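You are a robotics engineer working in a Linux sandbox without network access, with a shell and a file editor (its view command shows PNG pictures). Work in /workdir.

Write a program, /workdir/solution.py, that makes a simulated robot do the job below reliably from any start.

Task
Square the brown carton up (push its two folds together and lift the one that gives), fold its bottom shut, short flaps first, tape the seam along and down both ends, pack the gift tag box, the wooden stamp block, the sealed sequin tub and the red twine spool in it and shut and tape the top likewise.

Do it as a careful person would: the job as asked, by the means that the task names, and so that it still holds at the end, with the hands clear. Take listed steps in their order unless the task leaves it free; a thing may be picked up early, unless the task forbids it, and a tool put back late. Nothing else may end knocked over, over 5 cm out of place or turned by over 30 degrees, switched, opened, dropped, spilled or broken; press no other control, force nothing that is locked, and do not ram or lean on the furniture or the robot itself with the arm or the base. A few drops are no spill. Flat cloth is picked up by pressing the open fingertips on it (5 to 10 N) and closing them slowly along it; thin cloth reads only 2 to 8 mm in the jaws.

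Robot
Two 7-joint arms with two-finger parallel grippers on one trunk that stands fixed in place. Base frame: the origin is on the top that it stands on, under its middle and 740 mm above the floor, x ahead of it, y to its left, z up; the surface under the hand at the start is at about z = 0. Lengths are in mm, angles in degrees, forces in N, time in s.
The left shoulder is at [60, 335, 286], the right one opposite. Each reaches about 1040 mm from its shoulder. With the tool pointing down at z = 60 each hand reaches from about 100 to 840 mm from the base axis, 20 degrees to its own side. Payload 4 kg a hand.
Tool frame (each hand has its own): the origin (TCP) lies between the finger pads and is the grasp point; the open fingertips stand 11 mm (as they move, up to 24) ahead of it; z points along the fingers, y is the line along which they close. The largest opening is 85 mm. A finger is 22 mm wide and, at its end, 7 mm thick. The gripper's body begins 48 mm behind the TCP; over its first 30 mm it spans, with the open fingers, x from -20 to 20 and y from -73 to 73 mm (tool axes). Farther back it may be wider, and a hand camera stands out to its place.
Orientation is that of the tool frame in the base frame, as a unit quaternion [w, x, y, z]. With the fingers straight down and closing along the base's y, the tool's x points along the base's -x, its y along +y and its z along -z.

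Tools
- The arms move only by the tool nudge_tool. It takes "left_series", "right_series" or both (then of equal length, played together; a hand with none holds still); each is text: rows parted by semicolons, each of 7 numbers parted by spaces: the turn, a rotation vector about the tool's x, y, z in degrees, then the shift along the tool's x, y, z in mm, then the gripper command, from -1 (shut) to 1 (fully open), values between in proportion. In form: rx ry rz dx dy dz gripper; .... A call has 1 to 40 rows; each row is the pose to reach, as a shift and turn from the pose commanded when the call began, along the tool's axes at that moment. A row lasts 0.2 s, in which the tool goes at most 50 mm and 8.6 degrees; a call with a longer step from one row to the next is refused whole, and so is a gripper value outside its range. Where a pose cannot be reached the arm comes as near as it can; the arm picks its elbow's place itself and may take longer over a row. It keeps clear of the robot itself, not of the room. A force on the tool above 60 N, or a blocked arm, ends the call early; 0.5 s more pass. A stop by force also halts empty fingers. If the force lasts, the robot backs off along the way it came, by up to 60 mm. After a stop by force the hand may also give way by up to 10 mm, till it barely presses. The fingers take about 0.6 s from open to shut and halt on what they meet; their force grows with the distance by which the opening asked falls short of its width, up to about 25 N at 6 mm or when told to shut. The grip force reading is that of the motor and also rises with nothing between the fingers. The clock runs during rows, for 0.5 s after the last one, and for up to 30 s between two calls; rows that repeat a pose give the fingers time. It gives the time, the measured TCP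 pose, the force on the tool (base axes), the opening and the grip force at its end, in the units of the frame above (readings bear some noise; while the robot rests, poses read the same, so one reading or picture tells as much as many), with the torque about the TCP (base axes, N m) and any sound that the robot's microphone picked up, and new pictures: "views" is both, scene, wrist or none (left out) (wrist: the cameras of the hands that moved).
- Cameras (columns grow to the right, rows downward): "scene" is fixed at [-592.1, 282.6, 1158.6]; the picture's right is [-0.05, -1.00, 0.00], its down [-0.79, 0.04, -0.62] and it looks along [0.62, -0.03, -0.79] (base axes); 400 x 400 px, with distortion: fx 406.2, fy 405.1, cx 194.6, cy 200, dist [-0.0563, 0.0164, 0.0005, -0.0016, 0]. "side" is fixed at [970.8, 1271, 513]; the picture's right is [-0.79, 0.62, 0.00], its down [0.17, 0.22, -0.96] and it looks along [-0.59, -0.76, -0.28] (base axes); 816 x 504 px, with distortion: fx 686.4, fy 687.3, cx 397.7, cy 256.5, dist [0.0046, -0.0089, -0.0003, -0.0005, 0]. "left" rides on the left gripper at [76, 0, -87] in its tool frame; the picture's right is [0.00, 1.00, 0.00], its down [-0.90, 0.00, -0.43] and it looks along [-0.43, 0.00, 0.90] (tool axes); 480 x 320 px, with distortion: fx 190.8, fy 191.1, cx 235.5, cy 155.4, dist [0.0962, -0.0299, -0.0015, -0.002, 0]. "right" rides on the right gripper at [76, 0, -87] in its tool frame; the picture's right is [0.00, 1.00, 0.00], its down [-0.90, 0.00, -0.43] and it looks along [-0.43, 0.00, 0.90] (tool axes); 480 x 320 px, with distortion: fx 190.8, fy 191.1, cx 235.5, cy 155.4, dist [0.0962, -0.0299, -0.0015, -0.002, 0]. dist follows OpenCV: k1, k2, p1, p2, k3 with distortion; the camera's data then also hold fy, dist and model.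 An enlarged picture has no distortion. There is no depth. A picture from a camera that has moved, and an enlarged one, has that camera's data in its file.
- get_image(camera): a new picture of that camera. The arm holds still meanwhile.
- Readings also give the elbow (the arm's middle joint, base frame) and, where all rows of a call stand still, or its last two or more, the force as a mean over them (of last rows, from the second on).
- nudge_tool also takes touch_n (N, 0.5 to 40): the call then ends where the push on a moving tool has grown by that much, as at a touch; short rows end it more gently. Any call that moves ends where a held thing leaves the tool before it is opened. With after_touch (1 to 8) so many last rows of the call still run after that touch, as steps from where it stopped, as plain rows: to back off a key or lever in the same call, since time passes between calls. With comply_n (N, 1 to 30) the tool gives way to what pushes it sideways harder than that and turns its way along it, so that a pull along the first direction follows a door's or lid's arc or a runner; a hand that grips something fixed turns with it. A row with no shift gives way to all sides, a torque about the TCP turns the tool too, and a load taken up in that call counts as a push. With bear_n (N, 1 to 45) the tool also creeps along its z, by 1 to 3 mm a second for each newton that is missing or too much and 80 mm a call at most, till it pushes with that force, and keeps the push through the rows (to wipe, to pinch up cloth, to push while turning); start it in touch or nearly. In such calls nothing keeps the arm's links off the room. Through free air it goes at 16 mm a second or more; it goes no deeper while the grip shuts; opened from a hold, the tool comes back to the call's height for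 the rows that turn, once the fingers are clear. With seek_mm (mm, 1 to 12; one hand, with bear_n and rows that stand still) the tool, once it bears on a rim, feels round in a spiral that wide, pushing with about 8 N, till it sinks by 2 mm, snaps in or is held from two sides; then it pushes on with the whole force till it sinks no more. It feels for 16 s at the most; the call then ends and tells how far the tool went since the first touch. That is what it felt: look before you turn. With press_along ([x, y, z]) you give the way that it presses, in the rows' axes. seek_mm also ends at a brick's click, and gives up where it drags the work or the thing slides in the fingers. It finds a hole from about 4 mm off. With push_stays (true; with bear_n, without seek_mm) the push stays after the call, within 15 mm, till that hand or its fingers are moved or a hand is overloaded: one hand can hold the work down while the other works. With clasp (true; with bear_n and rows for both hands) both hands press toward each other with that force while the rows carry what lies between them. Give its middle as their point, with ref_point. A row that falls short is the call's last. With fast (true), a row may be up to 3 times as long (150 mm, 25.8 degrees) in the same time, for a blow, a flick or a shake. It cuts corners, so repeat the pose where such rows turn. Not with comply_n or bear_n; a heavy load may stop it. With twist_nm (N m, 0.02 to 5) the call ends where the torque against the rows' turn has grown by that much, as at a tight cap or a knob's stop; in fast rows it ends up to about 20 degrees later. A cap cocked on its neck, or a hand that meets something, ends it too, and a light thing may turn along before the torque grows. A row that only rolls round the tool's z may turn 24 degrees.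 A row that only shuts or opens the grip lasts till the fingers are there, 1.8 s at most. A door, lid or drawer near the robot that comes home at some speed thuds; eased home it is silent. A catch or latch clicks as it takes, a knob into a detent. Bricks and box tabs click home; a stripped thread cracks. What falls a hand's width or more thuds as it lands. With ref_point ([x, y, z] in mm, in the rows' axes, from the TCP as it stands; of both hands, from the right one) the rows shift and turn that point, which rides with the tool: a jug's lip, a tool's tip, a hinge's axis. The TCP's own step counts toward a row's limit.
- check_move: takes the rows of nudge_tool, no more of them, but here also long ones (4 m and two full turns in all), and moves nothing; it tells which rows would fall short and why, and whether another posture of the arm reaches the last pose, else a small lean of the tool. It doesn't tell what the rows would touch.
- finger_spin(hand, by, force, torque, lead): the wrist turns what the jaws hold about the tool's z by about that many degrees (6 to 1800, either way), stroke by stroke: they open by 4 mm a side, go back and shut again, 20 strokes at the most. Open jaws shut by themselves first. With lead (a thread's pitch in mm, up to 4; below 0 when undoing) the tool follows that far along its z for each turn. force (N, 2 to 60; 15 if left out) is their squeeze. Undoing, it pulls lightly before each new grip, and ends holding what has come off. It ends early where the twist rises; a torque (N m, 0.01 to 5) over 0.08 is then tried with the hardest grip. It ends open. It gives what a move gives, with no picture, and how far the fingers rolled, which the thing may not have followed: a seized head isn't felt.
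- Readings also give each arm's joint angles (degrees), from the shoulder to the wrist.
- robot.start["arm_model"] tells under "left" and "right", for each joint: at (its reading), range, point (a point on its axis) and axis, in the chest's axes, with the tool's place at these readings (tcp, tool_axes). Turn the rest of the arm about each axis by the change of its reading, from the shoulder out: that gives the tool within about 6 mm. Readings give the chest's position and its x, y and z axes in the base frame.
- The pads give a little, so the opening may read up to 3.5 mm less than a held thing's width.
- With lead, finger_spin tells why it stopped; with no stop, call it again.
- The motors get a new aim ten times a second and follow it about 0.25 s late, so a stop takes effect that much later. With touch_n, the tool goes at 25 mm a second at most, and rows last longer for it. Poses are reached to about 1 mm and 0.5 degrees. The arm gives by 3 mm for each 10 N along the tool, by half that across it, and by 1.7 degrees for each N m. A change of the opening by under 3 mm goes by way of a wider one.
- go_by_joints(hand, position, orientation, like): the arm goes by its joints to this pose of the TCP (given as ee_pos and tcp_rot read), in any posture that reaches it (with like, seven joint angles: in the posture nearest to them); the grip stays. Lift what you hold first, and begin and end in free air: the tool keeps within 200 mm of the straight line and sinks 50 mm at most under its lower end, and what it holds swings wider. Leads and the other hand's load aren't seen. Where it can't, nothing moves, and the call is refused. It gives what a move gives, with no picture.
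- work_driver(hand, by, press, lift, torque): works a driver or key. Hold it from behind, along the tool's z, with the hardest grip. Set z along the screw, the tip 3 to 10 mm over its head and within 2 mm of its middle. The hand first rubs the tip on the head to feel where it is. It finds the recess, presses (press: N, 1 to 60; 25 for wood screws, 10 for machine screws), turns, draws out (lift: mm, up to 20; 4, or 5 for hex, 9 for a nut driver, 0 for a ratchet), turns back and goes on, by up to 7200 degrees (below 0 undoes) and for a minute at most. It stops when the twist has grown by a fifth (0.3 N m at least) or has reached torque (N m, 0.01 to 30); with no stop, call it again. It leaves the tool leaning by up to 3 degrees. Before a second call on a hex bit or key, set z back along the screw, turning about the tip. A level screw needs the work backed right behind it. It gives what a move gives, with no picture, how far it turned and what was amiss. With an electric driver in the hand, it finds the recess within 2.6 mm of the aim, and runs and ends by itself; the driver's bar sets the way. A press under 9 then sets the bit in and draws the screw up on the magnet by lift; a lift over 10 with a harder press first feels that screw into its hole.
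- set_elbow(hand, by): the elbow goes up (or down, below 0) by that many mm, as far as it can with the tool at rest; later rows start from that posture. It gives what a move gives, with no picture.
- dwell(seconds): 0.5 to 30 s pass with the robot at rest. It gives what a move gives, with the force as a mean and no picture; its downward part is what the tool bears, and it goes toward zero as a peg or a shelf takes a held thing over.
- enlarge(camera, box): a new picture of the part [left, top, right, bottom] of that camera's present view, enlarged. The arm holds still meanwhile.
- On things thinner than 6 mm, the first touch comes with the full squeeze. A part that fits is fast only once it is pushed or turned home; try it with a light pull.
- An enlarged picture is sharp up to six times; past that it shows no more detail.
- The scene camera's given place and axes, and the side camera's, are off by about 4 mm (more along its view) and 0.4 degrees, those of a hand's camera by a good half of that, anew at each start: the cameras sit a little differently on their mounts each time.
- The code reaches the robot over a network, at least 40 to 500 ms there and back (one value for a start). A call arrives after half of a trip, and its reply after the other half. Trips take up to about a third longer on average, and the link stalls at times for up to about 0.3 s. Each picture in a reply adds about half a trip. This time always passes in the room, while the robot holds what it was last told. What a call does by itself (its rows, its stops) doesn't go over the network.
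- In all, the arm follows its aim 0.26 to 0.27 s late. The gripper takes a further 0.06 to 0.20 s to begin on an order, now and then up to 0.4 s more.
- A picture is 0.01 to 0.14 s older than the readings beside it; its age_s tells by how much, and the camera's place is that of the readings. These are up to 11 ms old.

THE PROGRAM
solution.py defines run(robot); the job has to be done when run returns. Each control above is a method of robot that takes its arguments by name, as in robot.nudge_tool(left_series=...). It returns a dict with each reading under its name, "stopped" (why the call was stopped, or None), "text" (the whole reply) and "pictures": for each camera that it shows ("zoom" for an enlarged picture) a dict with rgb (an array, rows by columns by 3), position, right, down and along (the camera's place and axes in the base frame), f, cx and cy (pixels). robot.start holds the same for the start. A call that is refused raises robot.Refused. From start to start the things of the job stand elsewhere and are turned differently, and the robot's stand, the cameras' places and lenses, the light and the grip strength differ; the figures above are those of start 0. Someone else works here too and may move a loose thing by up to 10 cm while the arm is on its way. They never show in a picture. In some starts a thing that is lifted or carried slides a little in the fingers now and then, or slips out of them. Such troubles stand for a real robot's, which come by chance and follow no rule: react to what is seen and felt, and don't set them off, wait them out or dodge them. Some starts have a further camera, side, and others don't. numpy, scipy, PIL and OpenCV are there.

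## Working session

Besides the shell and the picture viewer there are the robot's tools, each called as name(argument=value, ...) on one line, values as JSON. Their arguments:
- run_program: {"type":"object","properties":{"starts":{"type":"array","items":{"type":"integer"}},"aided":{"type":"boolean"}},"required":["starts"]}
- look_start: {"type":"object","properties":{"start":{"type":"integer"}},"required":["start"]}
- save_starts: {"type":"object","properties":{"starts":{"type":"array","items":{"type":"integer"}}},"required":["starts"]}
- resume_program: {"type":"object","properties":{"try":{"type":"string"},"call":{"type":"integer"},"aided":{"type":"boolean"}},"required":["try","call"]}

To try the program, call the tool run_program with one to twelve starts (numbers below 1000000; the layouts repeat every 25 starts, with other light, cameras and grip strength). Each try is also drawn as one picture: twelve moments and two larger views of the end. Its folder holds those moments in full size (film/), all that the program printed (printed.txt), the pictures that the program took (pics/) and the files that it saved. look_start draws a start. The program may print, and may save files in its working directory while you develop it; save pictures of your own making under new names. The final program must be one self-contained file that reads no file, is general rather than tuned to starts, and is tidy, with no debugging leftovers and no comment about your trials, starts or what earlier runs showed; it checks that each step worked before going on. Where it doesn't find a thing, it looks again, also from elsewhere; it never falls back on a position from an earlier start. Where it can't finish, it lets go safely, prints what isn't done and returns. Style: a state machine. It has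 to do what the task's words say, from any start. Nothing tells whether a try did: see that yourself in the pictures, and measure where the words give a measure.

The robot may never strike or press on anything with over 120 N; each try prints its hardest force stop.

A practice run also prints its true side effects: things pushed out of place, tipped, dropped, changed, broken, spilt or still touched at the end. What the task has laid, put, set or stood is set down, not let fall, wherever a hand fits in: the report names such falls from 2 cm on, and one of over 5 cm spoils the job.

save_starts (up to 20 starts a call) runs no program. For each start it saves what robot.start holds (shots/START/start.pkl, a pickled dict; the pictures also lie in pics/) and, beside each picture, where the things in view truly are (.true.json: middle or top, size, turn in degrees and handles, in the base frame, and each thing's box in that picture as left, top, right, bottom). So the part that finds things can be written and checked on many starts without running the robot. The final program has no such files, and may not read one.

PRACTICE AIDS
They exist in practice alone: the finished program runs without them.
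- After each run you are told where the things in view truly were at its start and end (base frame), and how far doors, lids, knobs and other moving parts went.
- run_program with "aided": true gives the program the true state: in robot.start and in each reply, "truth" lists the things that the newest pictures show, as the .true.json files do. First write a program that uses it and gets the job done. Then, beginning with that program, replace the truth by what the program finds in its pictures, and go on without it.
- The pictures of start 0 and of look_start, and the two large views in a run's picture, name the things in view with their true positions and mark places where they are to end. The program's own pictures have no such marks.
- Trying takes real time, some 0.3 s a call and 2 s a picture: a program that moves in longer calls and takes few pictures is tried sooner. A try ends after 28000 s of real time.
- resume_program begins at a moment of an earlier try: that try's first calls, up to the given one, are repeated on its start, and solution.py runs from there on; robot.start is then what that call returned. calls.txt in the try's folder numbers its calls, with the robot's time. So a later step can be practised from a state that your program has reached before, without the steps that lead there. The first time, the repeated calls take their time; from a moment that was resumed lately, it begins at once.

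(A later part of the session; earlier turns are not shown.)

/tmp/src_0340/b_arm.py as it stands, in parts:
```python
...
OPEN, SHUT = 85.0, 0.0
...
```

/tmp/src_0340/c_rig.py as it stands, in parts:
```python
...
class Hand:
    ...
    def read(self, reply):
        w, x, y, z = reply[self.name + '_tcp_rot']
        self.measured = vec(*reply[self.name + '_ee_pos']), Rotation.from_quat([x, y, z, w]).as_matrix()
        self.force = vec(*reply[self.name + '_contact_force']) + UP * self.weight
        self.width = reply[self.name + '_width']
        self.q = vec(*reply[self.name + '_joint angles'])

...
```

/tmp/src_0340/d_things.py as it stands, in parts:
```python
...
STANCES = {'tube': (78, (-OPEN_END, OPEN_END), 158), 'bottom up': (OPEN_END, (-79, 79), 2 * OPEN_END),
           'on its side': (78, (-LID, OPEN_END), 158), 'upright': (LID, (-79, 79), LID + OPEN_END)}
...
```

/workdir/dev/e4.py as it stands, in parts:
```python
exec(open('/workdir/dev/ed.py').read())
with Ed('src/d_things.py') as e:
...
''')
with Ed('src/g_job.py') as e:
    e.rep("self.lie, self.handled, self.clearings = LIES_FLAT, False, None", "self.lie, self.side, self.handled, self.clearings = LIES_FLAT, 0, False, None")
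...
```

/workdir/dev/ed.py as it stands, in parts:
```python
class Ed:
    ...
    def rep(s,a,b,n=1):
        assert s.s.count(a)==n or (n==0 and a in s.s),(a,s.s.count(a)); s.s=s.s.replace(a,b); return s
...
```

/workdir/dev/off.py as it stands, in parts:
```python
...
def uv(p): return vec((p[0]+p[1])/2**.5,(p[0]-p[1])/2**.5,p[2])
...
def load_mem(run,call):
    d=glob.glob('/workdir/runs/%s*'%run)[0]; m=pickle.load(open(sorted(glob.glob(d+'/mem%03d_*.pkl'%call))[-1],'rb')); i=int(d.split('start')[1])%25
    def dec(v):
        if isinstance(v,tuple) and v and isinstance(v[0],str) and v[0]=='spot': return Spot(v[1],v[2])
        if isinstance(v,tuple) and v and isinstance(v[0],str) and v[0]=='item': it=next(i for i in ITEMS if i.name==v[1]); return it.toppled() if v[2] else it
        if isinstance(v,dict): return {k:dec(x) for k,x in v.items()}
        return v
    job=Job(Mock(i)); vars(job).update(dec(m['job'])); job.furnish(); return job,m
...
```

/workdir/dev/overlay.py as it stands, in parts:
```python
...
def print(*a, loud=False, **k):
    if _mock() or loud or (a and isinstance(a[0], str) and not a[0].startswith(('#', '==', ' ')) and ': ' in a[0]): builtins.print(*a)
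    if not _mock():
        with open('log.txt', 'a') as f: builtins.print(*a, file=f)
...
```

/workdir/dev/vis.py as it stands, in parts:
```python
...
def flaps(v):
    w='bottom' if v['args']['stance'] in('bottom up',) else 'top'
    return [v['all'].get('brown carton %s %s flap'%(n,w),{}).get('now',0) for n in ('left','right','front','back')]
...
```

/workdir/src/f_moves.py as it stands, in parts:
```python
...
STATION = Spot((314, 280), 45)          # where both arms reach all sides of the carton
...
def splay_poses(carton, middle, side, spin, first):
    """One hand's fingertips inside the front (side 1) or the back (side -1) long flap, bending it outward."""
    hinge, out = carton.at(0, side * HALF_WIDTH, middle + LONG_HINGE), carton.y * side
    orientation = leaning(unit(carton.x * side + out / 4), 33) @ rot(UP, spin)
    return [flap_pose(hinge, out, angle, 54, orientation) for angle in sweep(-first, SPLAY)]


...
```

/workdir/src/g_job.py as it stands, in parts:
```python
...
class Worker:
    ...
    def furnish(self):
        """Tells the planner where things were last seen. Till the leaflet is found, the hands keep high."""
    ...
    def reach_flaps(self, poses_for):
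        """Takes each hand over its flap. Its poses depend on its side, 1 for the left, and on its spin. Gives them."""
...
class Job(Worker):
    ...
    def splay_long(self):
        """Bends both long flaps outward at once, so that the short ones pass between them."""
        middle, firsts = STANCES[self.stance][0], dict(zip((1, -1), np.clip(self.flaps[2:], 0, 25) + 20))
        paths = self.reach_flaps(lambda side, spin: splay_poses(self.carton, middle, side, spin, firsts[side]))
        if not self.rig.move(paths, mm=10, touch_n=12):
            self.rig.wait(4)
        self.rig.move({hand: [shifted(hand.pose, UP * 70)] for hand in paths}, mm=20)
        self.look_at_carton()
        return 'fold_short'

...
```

```bash
cd /workdir && cat src/e_vision.py; cat dev/off.py dev/vis.py
```

```text
# ---------------------------------------------------------------------------------------------- seeing
# A thing is found by laying the outline of its model over the edges in a picture. A model is a list of convex
# parts, back to front, each with its colour and its corners in the thing's own frame.

# Hue and saturation. 'bare' is whatever is not wood, and 'line' stands for a thin dark line. A part that has no
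# colour only hides what is behind it.
COLOURS = {'card': (60, .33), 'print': (60, .16), 'wood': (63, .24), 'tape': (57, .6), 'teal': (-151, .5),
           'pink': (-2, .3), 'red': (25, .7), 'bare': (60, .2)}


class Sight:
    """A picture freed of distortion and colour cast."""

    def __init__(self, picture):
        self.position = vec(*picture['position'])
        self.axes = vec(picture['right'], picture['down'], picture['along']).T
        self.focal, self.centre = vec(picture['f'], picture.get('fy', picture['f'])), vec(picture['cx'], picture['cy'])
        rgb = picture['rgb'].astype(np.float32)
        if picture.get('dist') is not None:
            lens = np.r_[np.c_[np.diag(self.focal), self.centre], [UP]]
            maps = cv2.initUndistortRectifyMap(lens, vec(*picture['dist']), None, lens, rgb.shape[1::-1], cv2.CV_32FC1)
            rgb = cv2.remap(rgb, *maps, cv2.INTER_LINEAR, borderMode=cv2.BORDER_REPLICATE)
        pixels = rgb[::4, ::4].reshape(-1, 3)
        pixels = pixels[(pixels.mean(1) > pixels.mean() * .8) & (pixels.max(1) < 252)]
        spread = np.ptp(pixels, axis=1) / pixels.mean(1)
        self.rgb = rgb / np.median(pixels[spread < np.percentile(spread, 15) + .1], 0)
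        red, green, blue = np.moveaxis(cv2.GaussianBlur(self.rgb, (0, 0), .6), 2, 0)
        self.light = (red + green + blue) / 3
        self.chroma = np.dstack([red - green, (red + green) / 2 - blue]) / (self.light[..., None] + .12)
        black = ((self.light < .42) & (norm(self.chroma, axis=2) < .13)).astype(np.uint8)
        black = cv2.morphologyEx(black, cv2.MORPH_OPEN, np.ones((7, 7)))
        self.clear = 1 - cv2.dilate(black, np.ones((9, 9))).astype(np.float32)     # not hidden by the robot

    def pixels(self, points):
        local = (points - self.position) @ self.axes
        return self.centre + self.focal * local[..., :2] / np.maximum(local[..., 2:], 1)

    def on_level(self, pixels, height):
        rays = np.c_[(pixels - self.centre) / self.focal, np.ones(len(pixels))] @ self.axes.T
        return self.position + rays * (height - self.position[2]) / rays[:, 2:]

    def tint(self, colour):
        """How much of that colour each pixel has, from 0 to 1."""
        if colour == 'line':
            around = cv2.morphologyEx(self.light, cv2.MORPH_CLOSE, np.ones((7, 7)))
            plain = cv2.dilate(norm(self.chroma, axis=2), np.ones((3, 3))) < .15
            return np.clip((1 - self.light / (around + 1e-3)) * 7, 0, 1) * plain
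        hue, saturation = COLOURS[colour]
        along, across = self.chroma @ heading(hue)[:2], np.abs(self.chroma @ heading(hue + 90)[:2])
        share = np.clip((along - 1.5 * across) / saturation, 0, 1).astype(np.float32)
        return 1 - share if colour == 'bare' else share

    def edges(self, colour, blur):
        """For each pixel, the step out of that colour across and down, and the strength of a line."""
        soft = cv2.GaussianBlur(self.tint(colour), (0, 0), blur)
        down, across = np.gradient(soft * -2.5 * math.hypot(blur, 1))
        ridge = (soft - cv2.GaussianBlur(soft, (0, 0), 2 * blur + 2)) * math.hypot(blur, 1.5)
        layers = (0 * soft, 0 * soft, ridge) if colour == 'line' else (across, down, 0 * soft)
        return np.dstack(layers) * self.clear[..., None]

    @staticmethod
    def sample(image, pixels):
        """The image at a table of pixels; 0 outside it."""
        return cv2.remap(image, np.clip(pixels, -9, 9e3).astype(np.float32), None, cv2.INTER_LINEAR)

    def share(self, colour, points):
        """The mean tint at those of the points that are in view, or None if few are."""
        pixels = self.pixels(points)[None]
        clear = self.sample(self.clear, pixels) > .9
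        return self.sample(self.tint(colour), pixels)[clear].mean() if clear.mean() > .5 else None


class Eye:
    """A hand's camera. It sits a little off its given place; the open fingertips in its pictures tell how far."""

    EDGES = vec([[10.6, 43.2, 9.6], [10.6, 46.5, 9.6], [0, 0, 1]], [[9, 42.5, 9.6], [-9, 42.5, 9.6], [0, -.7, 0]],
                [[-11.4, 42.5, 7], [-11.4, 42.5, -18], [0, -.7, 0]])        # of a pad: from, to, outward

    def __init__(self):
        self.slips = []

    def sight(self, picture, pose, opening):
        sight = Sight(picture)
        if opening > OPEN - 1.5 and len(self.slips) < 9:
            self.gauge(sight, pose)
        if self.slips:
            sight.position += pose[1] @ np.median(self.slips, 0)
        return sight

    def gauge(self, sight, pose):
        first, last, outward = np.r_[self.EDGES, self.EDGES * [1, -1, 1]].transpose(1, 0, 2)
        sides, slip = [(np.linspace(first, last, 8) + side * outward).reshape(-1, 3) for side in (1, -1)], np.zeros(3)
        for reach in (9, 1.5):
            slips = slip + vec(*itertools.product(np.linspace(-reach, reach, 19), repeat=3))
            outside, inside = (sight.sample(sight.light, sight.pixels(pose[0] + (side - slips[:, None]) @ pose[1].T))
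                               for side in sides)
            contrast = np.maximum(outside - inside, 0).reshape(len(slips), 8, 6).mean(1)
            best = np.sqrt(contrast).sum(1).argmax()
            slip = slips[best]
        if contrast[best].min() > .16:
            self.slips.append(slip)


class Outline:
    """Points along the edges that a model shows from the camera's place."""

    def __init__(self, sight, parts, spot, spacing):
        corners = [spot.place(points) for _, points in parts]
        pixels = [sight.pixels(points).astype(np.float32) for points in corners]
        hulls = [cv2.convexHull(points, returnPoints=False)[:, 0] for points in pixels]
        starts, rows = np.cumsum([0] + [len(points) for points in corners]), []
        for part, (points, ring) in enumerate(zip(pixels, hulls)):
            for a, b in zip(ring, np.roll(ring, -1)):
                span = points[b] - points[a]
                count = min(40, round(norm(span) / spacing + .2))
                rows += [(part, starts[part] + a, starts[part] + b, (i + .5) / count, *unit((span[1], -span[0])))
                         for i in range(count)]
        rows = vec(*rows).reshape(-1, 6)
        self.ends, self.along, self.normals = rows[:, 1:3].astype(int), rows[:, 3:4], rows[:, 4:]
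        owner, colours = rows[:, 0].astype(int), np.array([colour for colour, _ in parts])
        outside = sight.pixels(self.points(parts, spot)) + 1.5 * self.normals
        shown = colours[owner] != ''
        for part, (points, ring) in enumerate(zip(pixels, hulls)):
            spans = np.roll(points[ring], -1, 0) - points[ring]
            inside = ((outside[:, None] - points[ring]) * spans[:, ::-1] * [1, -1]).sum(2).max(1) < 0
            shown &= ~(inside & (owner != part) & ((owner < part) | (colours[owner] == colours[part])))
        self.ends, self.along, self.normals = self.ends[shown], self.along[shown], self.normals[shown]
        self.colours = colours[owner[shown]]

    def points(self, parts, spot):
        corners = spot.place(np.concatenate([points for _, points in parts]))
        return corners[self.ends[:, 0]] * (1 - self.along) + corners[self.ends[:, 1]] * self.along

    def strength(self, edges, pixels):
        """How well the picture's edges agree with the outline's points when these lie at a table of pixels."""
        strength = np.zeros(pixels.shape[:2], np.float32)
        for colour, image in edges.items():
            own = self.colours == colour
            if own.any():
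                weights = np.c_[self.normals[own], np.ones(own.sum())].astype(np.float32)
                strength[:, own] = np.einsum('ijk,jk->ij', Sight.sample(image, pixels[:, own]), weights)
        return strength


def search(sight, parts, guess, reach, turn, blur=2.5):
    """The likeliest places of a model within so many mm and degrees of a guess."""
    edges = {colour: sight.edges(colour, blur) for colour in {colour for colour, _ in parts if colour}}
    corners = np.concatenate([points for _, points in parts])
    step = max(1.3 * blur * norm(guess.place(corners.mean(0)) - sight.position) / sight.focal[0], reach / 55)
    grid = np.array(list(itertools.product(*[np.arange(-int(reach / step), int(reach / step) + 1) * step] * 2, [0])))
    grid = grid[norm(grid, axis=1) <= reach]
    turns = math.ceil(math.radians(turn) * norm(corners[:, :2], axis=1).max() / step / 1.5)
    found = []
    for yaw in guess.yaw + np.linspace(-turn, turn, 2 * min(turns, 30) + 1):
        spot = Spot(guess.centre, yaw)
        outline = Outline(sight, parts, spot, 4 * blur)
        strength = outline.strength(edges, sight.pixels(outline.points(parts, spot) + grid[:, None]))
        scores = strength.sum(1) * (1 - .15 * norm(grid, axis=1) / reach)
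        found.append((scores.max(), Spot(guess.centre + grid[scores.argmax()], yaw)))
    places = []
    for _, spot in sorted(found, key=lambda entry: -entry[0]):
        if not any(spot.near(other, 3 * step, 15) for other in places):
            places.append(spot)
    return places[:3]


class Match:
    """A model drawn onto the edges near a first place. Its shape may change by about the slack of each value."""

    def __init__(self, sight, model, spot, shape=(), slack=()):
        edges = {colour: sight.edges(colour, 1) for colour in {colour for colour, _ in model(*shape) if colour}}
        values = first = vec(*spot.centre[:2], spot.yaw, *shape)
        prior = np.diag(1 / vec(40, 40, 20, *slack) ** 2)

        def pixels(values):
            return sight.pixels(outline.points(model(*values[3:]), Spot(values[:2], values[2])))

        for window in (7, 5, 4, 3, 2, 2):
            outline = Outline(sight, model(*values[3:]), Spot(values[:2], values[2]), 4)
            now, offsets = pixels(values), np.arange(-2 * window, 2 * window + .1, .25)
            strength = outline.strength(edges, now + offsets[:, None, None] * outline.normals)
            best = (strength * np.exp(-(offsets[:, None] / window) ** 2 / 3)).argmax(0)
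            near = strength * (np.abs(offsets[:, None] - offsets[best]) < 1.6)
            misses = offsets[near.argmax(0)]
            weights = np.clip(near.max(0) * 5 - 1, 0, 1) / (1 + (2 * misses / window) ** 2) ** 2
            rates = np.array([((pixels(values + change) - now) * outline.normals).sum(1) / .1
                              for change in np.eye(len(values)) * .1])
            known = (rates * weights) @ rates.T / 4 + prior
            values = values + np.linalg.solve(known, (rates * weights) @ misses / 4 + prior @ (first - values))
        agree = (np.abs(misses) < 1.8) & (near.max(0) > .25)
        self.spot, self.shape, self.count = Spot(values[:2], values[2]), values[3:], agree.sum()
        self.share = self.count / max((sight.sample(sight.clear, now[None]) > .9).sum(), 1)
        self.whole = self.count / max(len(now), 1)
        self.doubt = np.sqrt(np.diag(np.linalg.inv(known)))
        self.worth = self.count * self.share


def matches(sight, model, guess, reach=130, turn=36, shape=(), slack=(), blur=2.5):
    return [Match(sight, model, spot, shape, slack) for spot in search(sight, model(*shape), guess, reach, turn, blur)]


def best_of(candidates, share=.6, doubt=2.0):
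    """The best match, if it is good enough: that share of its edges is seen, and they fix its place."""
    best = max(candidates, key=lambda found: found.worth, default=None)
    return best if best and best.share >= share and best.doubt[:2].max() < doubt else None


def patches(sight, colour, height, least, most, count=3):
    """The middles of the patches of a colour that cover so many square mm if they lie at that height."""
    mask = (sight.tint(colour) * sight.clear > .55).astype(np.uint8)
    _, _, stats, pixels = cv2.connectedComponentsWithStats(mask)
    points = sight.on_level(pixels, height)
    depths = (points - sight.position) @ sight.axes[:, 2]
    areas = stats[:, cv2.CC_STAT_AREA] * (depths / sight.focal[0]) ** 2
    return [points[i] for i in np.argsort(-areas) if i and least < areas[i] < most and 0 < depths[i] < 900][:count]


def bench_model():
    return [('bare', box((-900, 0), (-700, 0), [0]))]


def leaflet_model():
    """The drawings on the leaflet's board."""
    def carton(low, high):
        return (-45, high), (-15, high + 21), (45, high), (45, low), (15, low - 22), (-45, low)

    rows = ([((-44, 238), (40, 205), (40, 146), (-44, 178)), carton(169, 241), carton(181, 241), carton(185, 240)],
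            [carton(48, 97), carton(57, 87), carton(57, 87), ((-44, 97), (46, 97), (46, 32), (-44, 32))])
    return [('print', vec(*[(148 - 100 * column - x, LEAFLET[1][1] - up * cos(LEAFLET_SLOPE), up * sin(LEAFLET_SLOPE))
                            for x, up in drawing])) for row in rows for column, drawing in enumerate(row)]


def sleeve_model(opened):
    """The carton lying on a long wall, opened from flat by that angle."""
    wall = box((-LONG_WALL / 2, LONG_WALL / 2), FLAT[1], [2])
    return [('card', np.r_[wall, wall + vec(-SHORT_WALL * cos(opened), 0, SHORT_WALL * sin(opened) + 5)])]


def tray_model():
    corners = [vec(x * (TRAY[0][1] - 11), y * (TRAY[1][1] - 11), 6) for x in (1, -1) for y in (1, -1)]
    return [('line', np.concatenate([corner + drum(0, 0, 10, 0)[::3] for corner in corners]))]


def gun_model(side, *lie):
    """The tape gun as it shows when it lies so, with that side up."""
    colours = {'handle': 'teal', 'roll': 'tape', 'roller': 'tape', 'hub': 'teal', 'under hub': 'teal', 'plate': ''}
    names = [('hub',), ('roller',), ('under hub', 'plate'), ('roller',)][side]
    origin, frame = gun_frame(Spot((0, 0), 0), lie or LIES_FLAT)
    return [(colours[name], origin + GUN_PARTS[name] @ frame.T) for name in ('handle', 'roll', *names)]


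def item_model(item):
    (length, width, height), base = item.size, TRAY_FLOOR
    if item.round and item.symmetry:
        rim = 2.5 * (item.colour == 'red')
        body = drum(0, 0, length / 2 - rim, rim - width / 2, width / 2 - rim)
        return [(item.colour, body @ rot(X, 90) + UP * (base + height / 2))]
    if item.colour == 'red':
        return [('red', drum(0, 0, width / 2 - 2, base + 3, base + height)),
                ('card', drum(0, 0, width / 2, base + height))]
    if item.round:
        return [(item.colour, drum(0, 0, width / 2, base, base + height))]
    return [(item.colour, box((-length / 2, length / 2), (-width / 2, width / 2), (base, base + height)))]


def carton_model(stance, flaps, rolled=0.0, middle=None):
    """The carton in that stance, rolled on by an angle, its left, right, front and back flaps folded in so far."""
< truncated lines 268-277 >
...         flap(vec(0, side * (HALF_WIDTH - 1), LONG_HINGE), vec(0, -side, 0), LONG_WALL / 2, long)]
    turn = rot((1, 0, 0), rolled - 90 * (stance in ('tube', 'on its side')))
    return [('card', part @ turn.T + UP * (middle or STANCES[stance][0])) for part in parts]


def find_bench(sight, feet):
    """The bench, by its front edge and its left end. The robot's feet stand on it."""
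    found = matches(sight, bench_model, Spot(sight.position, bearing(feet[0] - feet[1]) - 20), 520, 55, blur=3.5)
    return best_of((match for match in found if match.count > 36 and match.doubt[:2].max() < 4
                    and match.spot.local(feet)[:, :2].max() < -30), 0, 4)


def find_leaflet(sight, guess, reach=130):
    return best_of(matches(sight, leaflet_model, guess, reach, blur=2), .5)


def find_sleeve(sight, guess, reach=130, angles=(0,)):
    """The carton lying on a long wall, opened by about one of the angles."""
    return best_of((match for angle in angles for match in
                    matches(sight, sleeve_model, guess, reach, shape=[angle], slack=[3 + 9 * (angle > 0)])), .55)


def find_tray(sight, guess=None):
    """The tray near a guess, or else round the things on it."""
    if guess:
        return best_of(matches(sight, tray_model, guess, blur=2), .45)
    points = [point for colour in ('pink', 'teal') for point in patches(sight, colour, 45, 600, 7000, 1)]
    return best_of((match for point in points
                    for match in matches(sight, tray_model, Spot(point, 0), 140, 90, blur=2)), .45)


def find_gun(sight, guess, handled):
    """The tape gun, flat near a guess or else by a patch of its colour. Once handled, it may lie in any way."""
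    def flat(guess, *more):
        return matches(sight, functools.partial(gun_model, 0), guess, *more)

    found = guess and best_of((match for match in flat(guess) if match.whole > .5), .7)
    if found:
        return found
    candidates = [match for point in patches(sight, 'teal', 45, 1200, 7000) for match in flat(Spot(point, 0), 150, 180)]
    if not handled:
        return best_of(candidates, .5)
    for lie in GUN_LIES:
        side, height = side_up(lie), gun_frame(Spot((0, 0), 0), lie)[0][2] + 14
        for point in patches(sight, 'teal', height, 500, 7000):
            reach, slack = (70, (5, 5, 2.5)) if side else (150, (8, 8, 8))
            for match in matches(sight, functools.partial(gun_model, side), Spot(point, 0), reach, 180, lie, slack):
                match.worth *= .85
                candidates.append(match)
    found = best_of(candidates, .6, 5)
    return found if found and found.whole > .5 else None


def find_hold(sight, hand, side, hold):
    """The hand's pose on the tape gun that it holds from that side, which was about hold."""
    lie = 90 * side, 0, 0
    level, parts = gun_frame(Spot((0, 0), 0), lie), gun_model(side, *lie)
    hand, camera = placed(level, hold), seen_from(hand, (sight.position, sight.axes))
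    sight.position, sight.axes = placed(hand, camera)

    def model(raised, lift):
        return [(colour, (part - level[0]) @ rot(Y, raised) + level[0] + UP * lift) for colour, part in parts]

    found = best_of((Match(sight, model, Spot((30 - 30 * cos(raised), 0), 0), (raised, -30 * sin(raised)), (5, 4))
                     for raised in range(-12, 50 if side else 13, 6)), .5, 4)
    if not found:
        return None
    raised, lift = found.shape
    return seen_from((found.spot.at(z=level[0][2] + lift), found.spot.axes @ rot(Y, -raised) @ level[1]), hand)


def find_item(sight, item, guess, reach=130):
    return best_of(matches(sight, lambda: item_model(item), guess, reach, item.symmetry / 2, blur=1.5), .5, 3)


def find_fallen(sight, item, possible):
    """An item by a patch of its colour at a possible place, upright or on its side. Gives the match and the item so."""
    points = [point for colour, _ in item_model(item) for point in patches(sight, colour, 35, 300, 9000, 8)
              if possible(point)]
    finds = [(find_item(sight, lie, Spot(point, 0), 40), lie) for point in points for lie in (item, item.toppled())]
    finds = [(found, lie) for found, lie in finds if found and found.whole > .55 and found.count > 14]
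    return max(finds, key=lambda find: find[0].share, default=None)


def find_carton(sight, guess, stance, flaps):
    """The squared carton in that stance. Each flap is tried at every angle where it can come to rest."""
    def model(*flaps):
        return carton_model(stance, flaps)

    def slack(flaps):
        return [3 if angle in (0, 90) else 9 for angle in flaps]

    found = best_of(matches(sight, model, guess, shape=flaps, slack=slack(flaps)), .35, 4)
    if found and stance in SHUTTING:
        for index, angle in ((index, angle) for index, rests in enumerate(FLAP_RESTS) for angle in rests):
            if angle != flaps[index]:
                others = (*flaps[:index], angle, *flaps[index + 1:])
                other = Match(sight, model, found.spot, others, slack(others))
                if other.share > found.share + .05:
                    found, flaps = other, others
    return found if found and found.share > .55 else None


def find_tilt(sight, spot, height, stance):
    """By how much the carton between the hands is rolled past that stance; 0 if the picture does not tell."""
    def model(rolled, middle):
        return carton_model(stance, (0,) * 4, rolled, middle)

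    found = best_of((Match(sight, model, spot, (rolled, height), (10, 10)) for rolled in range(-16, 17, 8)), .65, 4)
    return found.shape[0] if found else 0


def taped(sight, points, aside):
    """Whether a strip runs through the points whose colour differs from that of the card to either side of it."""
    middle, *sides = (sight.sample(sight.chroma, sight.pixels(points + by)[None])[0] for by in (0, aside, -aside))
    return (np.minimum(*[norm(middle - side, axis=1) for side in sides]) > .07).mean() > .7
import sys, glob, json, pickle, time
for _f in sorted(glob.glob('/workdir/src/[a-z]_*.py')): exec(compile(open(_f).read(), _f, 'exec'))
np.set_printoptions(precision=1, suppress=True, linewidth=170)
def xy(u,v,z=0): return vec((u+v)/2**.5,(u-v)/2**.5,z)
def uv(p): return vec((p[0]+p[1])/2**.5,(p[0]-p[1])/2**.5,p[2])
def start(i): return pickle.load(open(f'/workdir/shots/{i}/start.pkl','rb'))
def things(i):
    T={}
    for f in glob.glob(f'/workdir/shots/{i}/pics/*.true.json'):
        for t in json.load(open(f))['things']: T[t['name']]=t
    return T
class Mock:
    class Refused(Exception): pass
    def __init__(s, i):
        s.start=start(i); s.start['truth']=list(things(i).values()); s.ch={n:Chain(s.start,n) for n in('left','right')}
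        s.q={n:vec(*s.start[n+'_joint angles']) for n in s.ch}; s.w={n:85. for n in s.ch}; s.t=0; s.mock=True; s.calls=0
    def reply(s,**k):
        r=dict(t=s.t,stopped=None,text='',pictures={}); r.update(k); s.calls+=1
        for n in s.ch:
            p,R,P,A=s.ch[n].forward(s.q[n]); x,y,z,w=Rotation.from_matrix(R[0]).as_quat()
            r.update({n+'_ee_pos':p[0].tolist(),n+'_tcp_rot':[w,x,y,z],n+'_contact_force':[0,0,0],n+'_ft_torque':[0,0,0],n+'_width':s.w[n],n+'_finger_force':0,n+'_joint angles':s.q[n].tolist()})
        return r
    def nudge_tool(s,**k):
        text=''
        for n in s.ch:
            if n+'_series' in k:
                p0,R0=[x[0] for x in s.ch[n].forward(s.q[n])[:2]]; rows=k[n+'_series'].split(';')
                for row in rows:
                    v=np.array(row.split(),float)
                    q,ok=s.ch[n].follow((p0+R0@v[3:6],R0@Rotation.from_rotvec(np.radians(v[:3])).as_matrix()),s.q[n],14); s.q[n]=q[0]; s.w[n]=(v[6]+1)*42.5
                    if not ok[0] or s.ch[n].slack(q)[0]<-3: text='short by 20 mm and 0 degrees '+n+str(np.round(q[0]))
        s.t+=.2*len(rows)+.7
        if text: print(text)
        return s.reply(text=text)
    def go_by_joints(s,hand,position,orientation,like=None):
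        w,x,y,z=orientation; s.q[hand]=s.ch[hand].follow((vec(*position),Rotation.from_quat([x,y,z,w]).as_matrix()),vec(*like),12)[0][0]; s.t+=2
        return s.reply()
    def set_elbow(s,hand,by):
        ch=s.ch[hand]; p,R,P,A=ch.forward(s.q[hand]); pose=(p[0],R[0]); z=P[0,3,2]+by
        for _ in range(60):
            _,_,P,A=ch.forward(s.q[hand]); J=np.c_[np.cross(A[0],pose[0]-P[0])/300,A[0]].T; n=np.linalg.svd(J)[2][-1]*2
            c=[ch.follow(pose,s.q[hand]+k*n,3)[0][0] for k in (1,-1,0)]; s.q[hand]=min(c,key=lambda q:abs(ch.forward(q)[2][0,3,2]-z)+1e3*(ch.slack(q)<0))
        return s.reply()
    def dwell(s,seconds): s.t+=seconds; return s.reply()
    def get_image(s,camera): return s.reply(pictures={camera:s.start['pictures'][camera]})
    def enlarge(s,camera,box): return s.reply(pictures={'zoom':s.start['pictures'][camera]})
def true_bench(T,i=0): return Spot((-58,460),90) if T['order tray']['centre'][1]<300 else Spot(xy(860,-260),45).moved(*{5:(-50,48),7:(-50,0),22:(-45,60)}.get(i%25,(0,0)))
def mock_rig(i):
    rig=Rig(Mock(i)); T=things(i); t=T['carton leaflet']
    rig.scenery={'room':room_solids(true_bench(T)),'leaflet':leaflet_solids(Spot(t['centre'],t['yaw']+180))}
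    return rig
def why(rig,hand,poses,ignoring=(),shape=None,like=None,later=()):
    r=rig.rate(hand,poses,ignoring,shape,like,later)
    if not r: return 'none'
    q,room=max(r,key=lambda x:x[1]); q0=q; ch=hand.chain; obs=rig.obstacles(hand,('bench',*ignoring))+list(later); worst=(1e9,)
    if shape is None: shape=hand.shape(max((p[2] for p in poses if len(p)>2),default=None))
    tr=track(poses)
    for k,p in enumerate(tr):
        q,_=ch.follow(p,q,5); G=ch.gaps(q,shape,obs)[:,0]; o,b=np.unravel_index(G.argmin(),G.shape)
        worst=min(worst,(G.min(),([x.name for x in obs]+['own'])[o]+' ball %d step %d/%d'%(b,k,len(tr))))
        j=np.minimum(q-ch.limits[:,0],ch.limits[:,1]-q)[0]*[1,1,1,4,1,1,1]; worst=min(worst,(j.min()*2.5,'joint %d step %d/%d'%(j.argmin()+1,k,len(tr))))
    return '%.0f %s %s'%(room,worst[1],np.round(q0).astype(int))
def load_mem(run,call):
    d=glob.glob('/workdir/runs/%s*'%run)[0]; m=pickle.load(open(sorted(glob.glob(d+'/mem%03d_*.pkl'%call))[-1],'rb')); i=int(d.split('start')[1])%25
    def dec(v):
        if isinstance(v,tuple) and v and isinstance(v[0],str) and v[0]=='spot': return Spot(v[1],v[2])
        if isinstance(v,tuple) and v and isinstance(v[0],str) and v[0]=='item': it=next(i for i in ITEMS if i.name==v[1]); return it.toppled() if v[2] else it
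        if isinstance(v,dict): return {k:dec(x) for k,x in v.items()}
        return v
    job=Job(Mock(i)); vars(job).update(dec(m['job'])); job.furnish(); return job,m
def setq(job,l=None,r=None):
    for h,q in ((job.left,l),(job.right,r)):
        if q is not None: job.rig.robot.q[h.name]=vec(*q)
    job.rig.call('dwell',seconds=1)
    for h in (job.left,job.right): h.pose=h.measured
def nearest(job,h,n=4):
    obs=job.rig.obstacles(h); G=h.chain.gaps(h.q,h.shape(),obs)[:,0]
    return sorted((round(g.min()),([o.name for o in obs]+['own'])[k],int(g.argmin())) for k,g in enumerate(G))[:n]
def lastq(run,call):
    q={}
    for l in open(glob.glob('/workdir/runs/%s/log.txt'%run)[0]):
        m=re.match(r'#(\d+) t\d+ . ([lr]) .* w\d+ \[([^\]]*)\]',l)
        if m and int(m[1])<=call: q[m[2]]=vec(*map(float,m[3].split()))
    return q.get('l'),q.get('r')
exec(open('/workdir/dev/off.py').read())
from PIL import Image, ImageDraw
def views(kind, pat='0[4-9]*'):
    out=[]
    for f in sorted(glob.glob('/workdir/runs/%s/v*_%s.pkl'%(pat,kind))):
        v=pickle.load(open(f,'rb')); v['file']=f; v['tag']=f.split('/')[-2].replace('_start','s')+':'+f.split('/')[-1][1:4]
        v['args']={k:(Spot(x[1],x[2]) if isinstance(x,tuple) and x[0]=='spot' else x) for k,x in v['args'].items()}; out.append(v)
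    return out
def sheet(ims,tags=None,cols=4,scale=1,out='/workdir/dev/m.png'):
    ims=[Image.fromarray(np.uint8(np.clip(i,0,255))).convert('RGB') for i in ims]
    if scale!=1: ims=[i.resize((int(i.width*scale),int(i.height*scale)),Image.LANCZOS) for i in ims]
    w=max(i.width for i in ims); h=max(i.height for i in ims); W=Image.new('RGB',(w*min(cols,len(ims)),h*-(-len(ims)//cols)))
    for k,i in enumerate(ims):
        W.paste(i,(k%cols*w,k//cols*h))
        if tags: d=ImageDraw.Draw(W); d.rectangle((k%cols*w,k//cols*h,k%cols*w+6*len(tags[k])+4,k//cols*h+12),fill='black'); d.text((k%cols*w+2,k//cols*h),tags[k],fill='yellow')
    W.save(out)
import warnings; warnings.simplefilter('ignore')
def sp(t,turn=0): return Spot(t['centre'],t['yaw']+turn)
def draw(s,parts,spot,im=None,c=(0,0,255)):
    im=np.ascontiguousarray(np.clip(s.rgb*170,0,255).astype(np.uint8)) if im is None else im
    if spot is not None:
        o=Outline(s,parts,spot,4)
        for x,y in np.round(s.pixels(o.points(parts,spot))).astype(int):
            if 0<=x<im.shape[1] and 0<=y<im.shape[0]: im[y,x:x+2]=c
    return im
def err(a,b,period=360): return np.r_[b.local(a.centre)[:2],wrap(a.yaw-b.yaw,period)]
def report(name,R):
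    ok=[r for r in R if r[1] is not None]; E=np.array([r[2] for r in ok])
    print(name,'found %d/%d'%(len(ok),len(R)),'mean',np.median(E,0),'p90',np.percentile(abs(E),90,axis=0),'max',abs(E).max(0),'share p10/50',np.percentile([r[1].share*100 for r in ok],[10,50]).round(),'doubt p90',np.percentile([r[1].doubt[:3] for r in ok],90,axis=0))
    print('   missing',[r[0] for r in R if r[1] is None][:14]); print('   off',[(r[0],r[2].round().astype(int).tolist(),round(r[1].share,2)) for r in ok if abs(r[2][:2]).max()>7 or abs(r[2][2])>5][:10])
rng=np.random.default_rng(0)
def jitter(s,mm,deg): return s.moved(*rng.uniform(-mm,mm,2)*.7,rng.uniform(-deg,deg))
CAM=np.array([(0,1,0),(-cos(25.5),0,-sin(25.5)),(-sin(25.5),0,cos(25.5))]).T
def eye_sight(view):
    s=Sight(view); R=s.axes@CAM.T; return Eye().sight(view,(s.position-R@HAND_CAMERA,R),85)
def true_carton(v):
    t=v['all']['brown carton']; guess=v['args']['guess']; s=Spot(t['centre'], guess.yaw + wrap(t['yaw'] - guess.yaw, 180))
    return s.moved(-75*cos(v['all'].get('brown carton left wall', {}).get('now', 90)), {'bottom up': -77, 'upright': 77}.get(v['args']['stance'], 0))
def flaps(v):
    w='bottom' if v['args']['stance'] in('bottom up',) else 'top'
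    return [v['all'].get('brown carton %s %s flap'%(n,w),{}).get('now',0) for n in ('left','right','front','back')]
def wviews(pat,kind='*'):
    out=[]
    for f in sorted(glob.glob('/workdir/runs/%s/w*_%s.pkl'%(pat,kind))):
        v=pickle.load(open(f,'rb')); v['file']=f; v['tag']=f.split('/')[-2].replace('_start','s')+':'+f.split('/')[-1][1:4]
        def dec(x): return Spot(x[1],x[2]) if isinstance(x,tuple) and x and isinstance(x[0],str) and x[0]=='spot' else {k:dec(y) for k,y in x.items()} if isinstance(x,dict) else x
        v['args']=dec(v['args']); e=Eye(); e.slips=list(v['slips']); v['s']=e.sight(v['view'],v['pose'],v['width']); out.append(v)
    return out
def true_gun(v): t=v['all']['teal tape gun']; return Spot(t['handles'][0],t['yaw'])
```

```bash
cd /workdir && python3 - <<'E'
exec(open('/workdir/dev/ed.py').read())
with Ed('src/g_job.py') as e:
    e.rep("""        middle, firsts = STANCES[self.stance][0], dict(zip((1, -1), np.clip(self.flaps[2:], 0, 25) + 20))
        paths = self.reach_flaps(lambda side, spin: splay_poses(self.carton, middle, side, spin, firsts[side]))
""","""        middle, first = STANCES[self.stance][0], np.clip(max(self.flaps[2:]), 0, 25) + 20
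        paths = self.reach_flaps(lambda side, spin: splay_poses(self.carton, middle, side, spin, first))
""")
E
cat > dev/x10.py <<'E'

def SETUP(job):
    for h in (job.left, job.right):
        h.pose, h.opening, h.load, h.weight = h.measured, min(h.width, OPEN), None, 0.0
        h.eye.slips = []
    job.carton = STATION
    job.items = {}
    job.handled = True
    job.furnish()
    return 'review'
E
python3 dev/build.py from=071_start114:314 state=review extra=dev/x10.py stop=take_gun tries=2; python3 - <<'E'
exec(open('/workdir/dev/off.py').read())
job,m=load_mem('071_start114',314); print({k:(v if not isinstance(v,Spot) else (uv(v.centre),v.yaw)) for k,v in vars(job).items() if k not in('rig','left','right','goods')})
E
```

```text
runs/071_start114/mem314_fold_short.pkl
{'bench': (array([ 858.1, -262.6,    0. ]), 45.41184483540758), 'leaflet': (array([257.8, 263.4,   0. ]), 53.9846970518721), 'leaflet_goal': (array([257.8, 263.4,   0. ]), 53.9846970518721), 'carton': (array([421.2,  26.3,   0. ]), 45.462241103121514), 'tray': (array([769.2, -52.4,   0. ]), 46.008670866206835), 'tray_home': (array([652.9, -52.4,   0. ]), 30.982475883313672), 'gun': (array([-211.1, -153. ,    0. ]), -29.097971184835497), 'gun_home': (array([-211.1, -153. ,    0. ]), -29.097971184835497), 'gun_rest': (array([-211.1, -153. ,    0. ]), -29.097971184835497), 'hold': None, 'lost': None, 'lie': (0, 0, 0), 'side': 0, 'handled': False, 'clearings': None, 'items': {}, 'stance': 'upright', 'opened': np.float64(90.27626977335065), 'flaps': (np.float64(0.07543237234906147), np.float64(0.4641578723042066), np.float64(1.3477020167666844), np.float64(1.3684173423057255)), 'done': ['square', 'bottom', 'gift tag box', 'wooden stamp block', 'sealed sequin tub', 'red twine spool'], 'tilt': 0, 'aside':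 (array([398.9, 249. , 205.4]), array([[ 0.6, -0.8, -0.3],
       [-0.7, -0.7,  0.3],
       [-0.4, -0. , -0.9]]), 0.0), 'former': None, 'parking': None, 'strokes': 0, 'unchecked': False, 'fallen': None}
```

resume_program(try="081_start214", call=401, aided=true)

```text
start 214: the program ran to its end; ended at 1148 s after 64 calls; force stops 0; side effects: order tray was pushed out of place; picture: runs/082_start214/film.png
truly, at the start (base frame, mm): brown carton middle [155.0, 193.0, 2.0], turned -120.0 degrees; gift tag box middle [474.0, 425.0, 20.0], turned -146.0 degrees; brown carton inside top [116.0, 216.0, 79.0], turned -120.0 degrees; wooden stamp block middle [425.0, 594.0, 16.0], turned -153.0 degrees; sealed sequin tub middle [348.0, 542.0, 29.0], turned -149.0 degrees; red twine spool middle [421.0, 493.0, 34.0], turned 31.0 degrees; carton leaflet middle [367.0, -6.0, 133.0], turned -126.0 degrees; order tray middle [427.0, 502.0, 5.0], turned -149.0 degrees; brown carton back top flap middle [156.0, 19.0, 11.0], turned to 0.0 degrees (shut 90.0, open 0.0)
truly, at the end (base frame, mm): brown carton middle [381.0, 221.0, 52.0], turned -137.0 degrees; gift tag box middle [364.0, 313.0, 23.0], turned -137.0 degrees; brown carton inside top [329.0, 277.0, 8.0], turned -137.0 degrees; wooden stamp block middle [369.0, 311.0, 51.0], turned 133.0 degrees; sealed sequin tub middle [263.0, 213.0, 32.0], turned -165.0 degrees; red twine spool middle [308.0, 254.0, 36.0], turned 44.0 degrees; brown carton right top flap middle [271.0, 226.0, 100.0], turned to 88.7 degrees (shut 90.0, open 0.0); brown carton front top flap middle [360.0, 243.0, 126.0], turned to 53.0 degrees (shut 90.0, open 0.0); brown carton right wall middle [244.0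, 199.0, 52.0], turned to 87.5 degrees (shut 90.0, open 0.0); brown carton back top flap middle [292.0, 307.0, 126.0], turned to 52.7 degrees (shut 90.0, open 0.0); carton leaflet middle [367.0, -6.0, 133.0], turned -126.0 degrees; brown carton left top flap middle [381.0, 324.0, 100.0], turned to 88.7 degrees (shut 90.0, open 0.0); brown carton back wall middle [272.0, 329.0, 52.0], turned to 92.5 degrees (shut 90.0, open 0.0); brown carton front bottom flap middle [355.0, 249.0, 2.0], turned to 90.0 degrees (shut 90.0, open 0.0); brown carton back bottom flap middle [298.0, 301.0, 2.0], turned to 90.0 degrees (shut 90.0, open 0.0); brown carton left wall middle [408.0, 351.0, 52.0], turned to 87.5 degrees (shut 90.0, open 0.0)
truly, parts that move: brown carton back top flap turns from 90 (shut) to 0 (open) degrees: 0 at the start, -23.2 to 90.3 on the way, 52.7 at the end; brown carton left top flap turns from 90 (shut) to 0 (open) degrees: 0 at the start, 0 to 112.3 on the way, 88.7 at the end; brown carton front top flap turns from 90 (shut) to 0 (open) degrees: 0 at the start, -20.8 to 90.3 on the way, 53 at the end; brown carton left wall turns from 90 (shut) to 0 (open) degrees: 2 at the start, 2 to 135.1 on the way, 87.5 at the end; brown carton left bottom flap turns from 90 (shut) to 0 (open) degrees: 0 at the start, 0 to 132.5 on the way, 89.7 at the end; brown carton back wall turns from 90 (shut) to 0 (open) degrees: 178 at the start, 45 to 178 on the way, 92.5 at the end; brown carton front bottom flap turns from 90 (shut) to 0 (open) degrees: 0 at the start, 0 to 90.4 on the way, 90 at the end; brown carton back bottom flap turns from 90 (shut) to 0 (open) degrees: 0 at the start, -0.6 to 90.4 on the way, 90 at the end
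== over at call 378, t 1147 take_gun MB 174 cpu 11
```

```bash
cd /workdir && sed -n 1,45p runs/082_start214/log.txt | cut -c1-230
```

```text
== review at call 314, t 0 cpu 1
#315 t1009 n l [418.7  24.  392.5] F [-0.8  0.5 -0.7] w85 [-48 -11 -46  97  -8  91 -42]  
    seen carton upright [424.1  28.2] yaw 44.6 [2.3 2.8 4.3 4.6] share 0.87 n 114 err [ 3.2 -2.   0.6]
    truth: carton [423, 103, 52] yaw -136 tilt 90, back B=90, back T=4.5, front B=90.1, right B=89.8
== splay_long at call 316, t 1009 cpu 3
#317 t1012 n l [438.7 -21.8 240. ] F [-0.7  0.6 -0.4] w0 [-54  19 -39 113 -11  77 -40]  
#318 t1014 n r [346.   47.  297.8] F [ 0.4 -0.4  0. ] w0 [ -52  -32 -113  110  -13    8   70]  
#319 t1016 g r [343.9  47.  297.3] F [-0.1 -0.4  1. ] w0 [ -54  -30 -117  110    7    8   51]  
#320 t1018 n r [396.5  23.6 390.7] F [-0.1 -0.1  0.3] w0 [ -59  -25 -119  106   28   -2   72]  
#321 t1020 g r [396.7  24.2 388.6] F [-0.1 -0.3 -0.2] w0 [ -58  -26 -116  106   51   -3   49]  
#322 t1022 n r [397.5   5.5 389.3] F [-0.2 -0.6 -0.3] w0 [ -82  -17 -149  104   83    3   56]  
#323 t1024 g r [397.5   5.2 389.4] F [-0.4 -0.2  0.1] w0 [ -60  -26 -115  104   89  -13   41]  
#324 t1026 n r [410.1  77.2 241.4] F [1.6 0.6 0.7] w0 [ -80  -41 -116   91  120  -45   42]  
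#325 t1028 g r [411.4  77.9 239.8] F [0.2 0.4 0.1] w0 [ -88  -34 -132   92  133  -36   33]  
#326 t1033 n l [437.  -61.7 179.4] F [-0.8  6.3  0.7] w0 [-57  23 -35 121  -7  66 -33]  
#326 t1033 n r [409.5 113.8 178.3] F [ 1.1 -7.5 -0.7] w0 [ -98  -36 -143   99  124  -27   49]  
#327 t1038 d l [437.2 -61.7 179.4] F [-1.5  6.3 -0.2] w0 [-57  23 -35 121  -7  66 -33] oF [ 0.8 -6.4 -1.2] 
#327 t1038 d r [409.3 114.3 178.2] F [ 0.8 -6.4 -1.2] w0 [ -98  -36 -143   99  124  -27   49] oF [-1.5  6.3 -0.2] 
#328 t1039 n l [434.8 -63.4 249.9] F [0.2 1.3 0.8] w0 [-61  14 -37 115 -10  80 -32]  
#328 t1039 n r [409.8 117.9 249. ] F [0.3 0.4 0.3] w0 [ -93  -32 -134   93  134  -37   38]  
#329 t1041 n l [425.4  27.6 392.6] F [ 0.3  0.  -0.3] w85 [-52 -10 -50  96  -7  91 -56]  
#330 t1042 g l [423.2  28.5 392.7] F [-0.2  0.5  0.3] w85 [-56 -11 -52  96  -9  91 -55]  
    seen carton upright [425.3  17.6] yaw 47.0 [3.3 1.6 1.2 1.2] share 0.63 n 78 err [ 5.  12.1  1. ]
    truth: carton [425, 107, 52] yaw -134 tilt 90, back T=-9.2, front B=90, front T=-7.8, left wall=87.6, right B=89.7
== fold_short at call 331, t 1042 cpu 5
#332 t1046 n l [581.   11.5 232.5] F [ 0.6 -0.4 -0.9] w0 [-49  40 -48  84   8  90 -46]  
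#333 t1047 n r [458.9  40.7 328.7] F [-0.1  0.3  1.4] w0 [ -98  -26 -152   97  110  -12   61]  
#334 t1049 g r [457.1  40.  327. ] F [-0.1  0.4 -0.1] w0 [ -84  -31 -131   96   97  -22   67]  
#335 t1051 n r [424.2  58.2 337.1] F [-0.4  0.1 -0.3] w0 [ -91  -22 -158  102   74   13   88]  
#336 t1053 g r [425.6  57.1 336.3] F [-0.6  1.1 -0.4] w0 [ -80  -25 -141  101   48    7  111]  
#337 t1055 n r [269.2  23.7 234.2] F [-0.1  0.  -0.2] w0 [ -86  -19 -163  106   20   30  133]  
#338 t1056 g r [269.8  22.8 234.2] F [ 0.  -0.4  0. ] w0 [ -72  -22 -143  105    2   30  149]  
#339 t1065 n l [497.3  16.8 109.8] F [ 1.2 -1.1  4.7] w0 [-46  44 -45 108  11  62 -50]  
#339 t1065 n r [355.   19.2 110.8] F [-0.7  0.   3.9] w0 [ -90  -40 -156  101   -5   14  156]  
#340 t1073 d l [497.3  16.8 109.7] F [ 0.4 -0.2  2.4] w0 [-46  44 -45 108  11  62 -50] oF [0.1 0.2 4. ] 
#340 t1073 d r [355.   19.2 110. ] F [0.1 0.2 4. ] w0 [ -90  -40 -156  101   -5   14  156]  
#341 t1076 n l [587.3  12.7 228.9] F [-0.2  0.6 -0.9] w0 [-48  41 -46  83   8  89 -45]  
#341 t1076 n r [259.9  24.7 227. ] F [-0.4  0.1 -0.2] w0 [ -72  -22 -144  108    4   28  147]  
== review at call 341, t 1076 cpu 6
#342 t1078 n l [424.1  17.6 393.2] F [-0.4 -0.6  0.4] w85 [-58 -13 -50  97 -10  92 -39]  
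    seen carton upright [429.4  27.4] yaw 45.7 [81.4 81.7 -6.1 -6.2] share 0.70 n 121 err [ 4.   1.7 -0.3]
    truth: carton [430, 106, 52] yaw -134 tilt 90, back B=90, back T=-9.1, front B=90, front T=-7.8, left B=89.7, left T=66.4, right B=89.7, right T=65.6
== fold_long at call 343, t 1078 cpu 7
#344 t1080 n l [434.4   9.8 359.7] F [ 0.1  0.6 -0.8] w85 [-64 -13 -53 103 -11  86 -57]  
#345 t1082 g l [434.6   9.9 358.9] F [ 0.4 -0.3  0.6] w85 [-41  -9 -37 103  -7  84 -65]  
```

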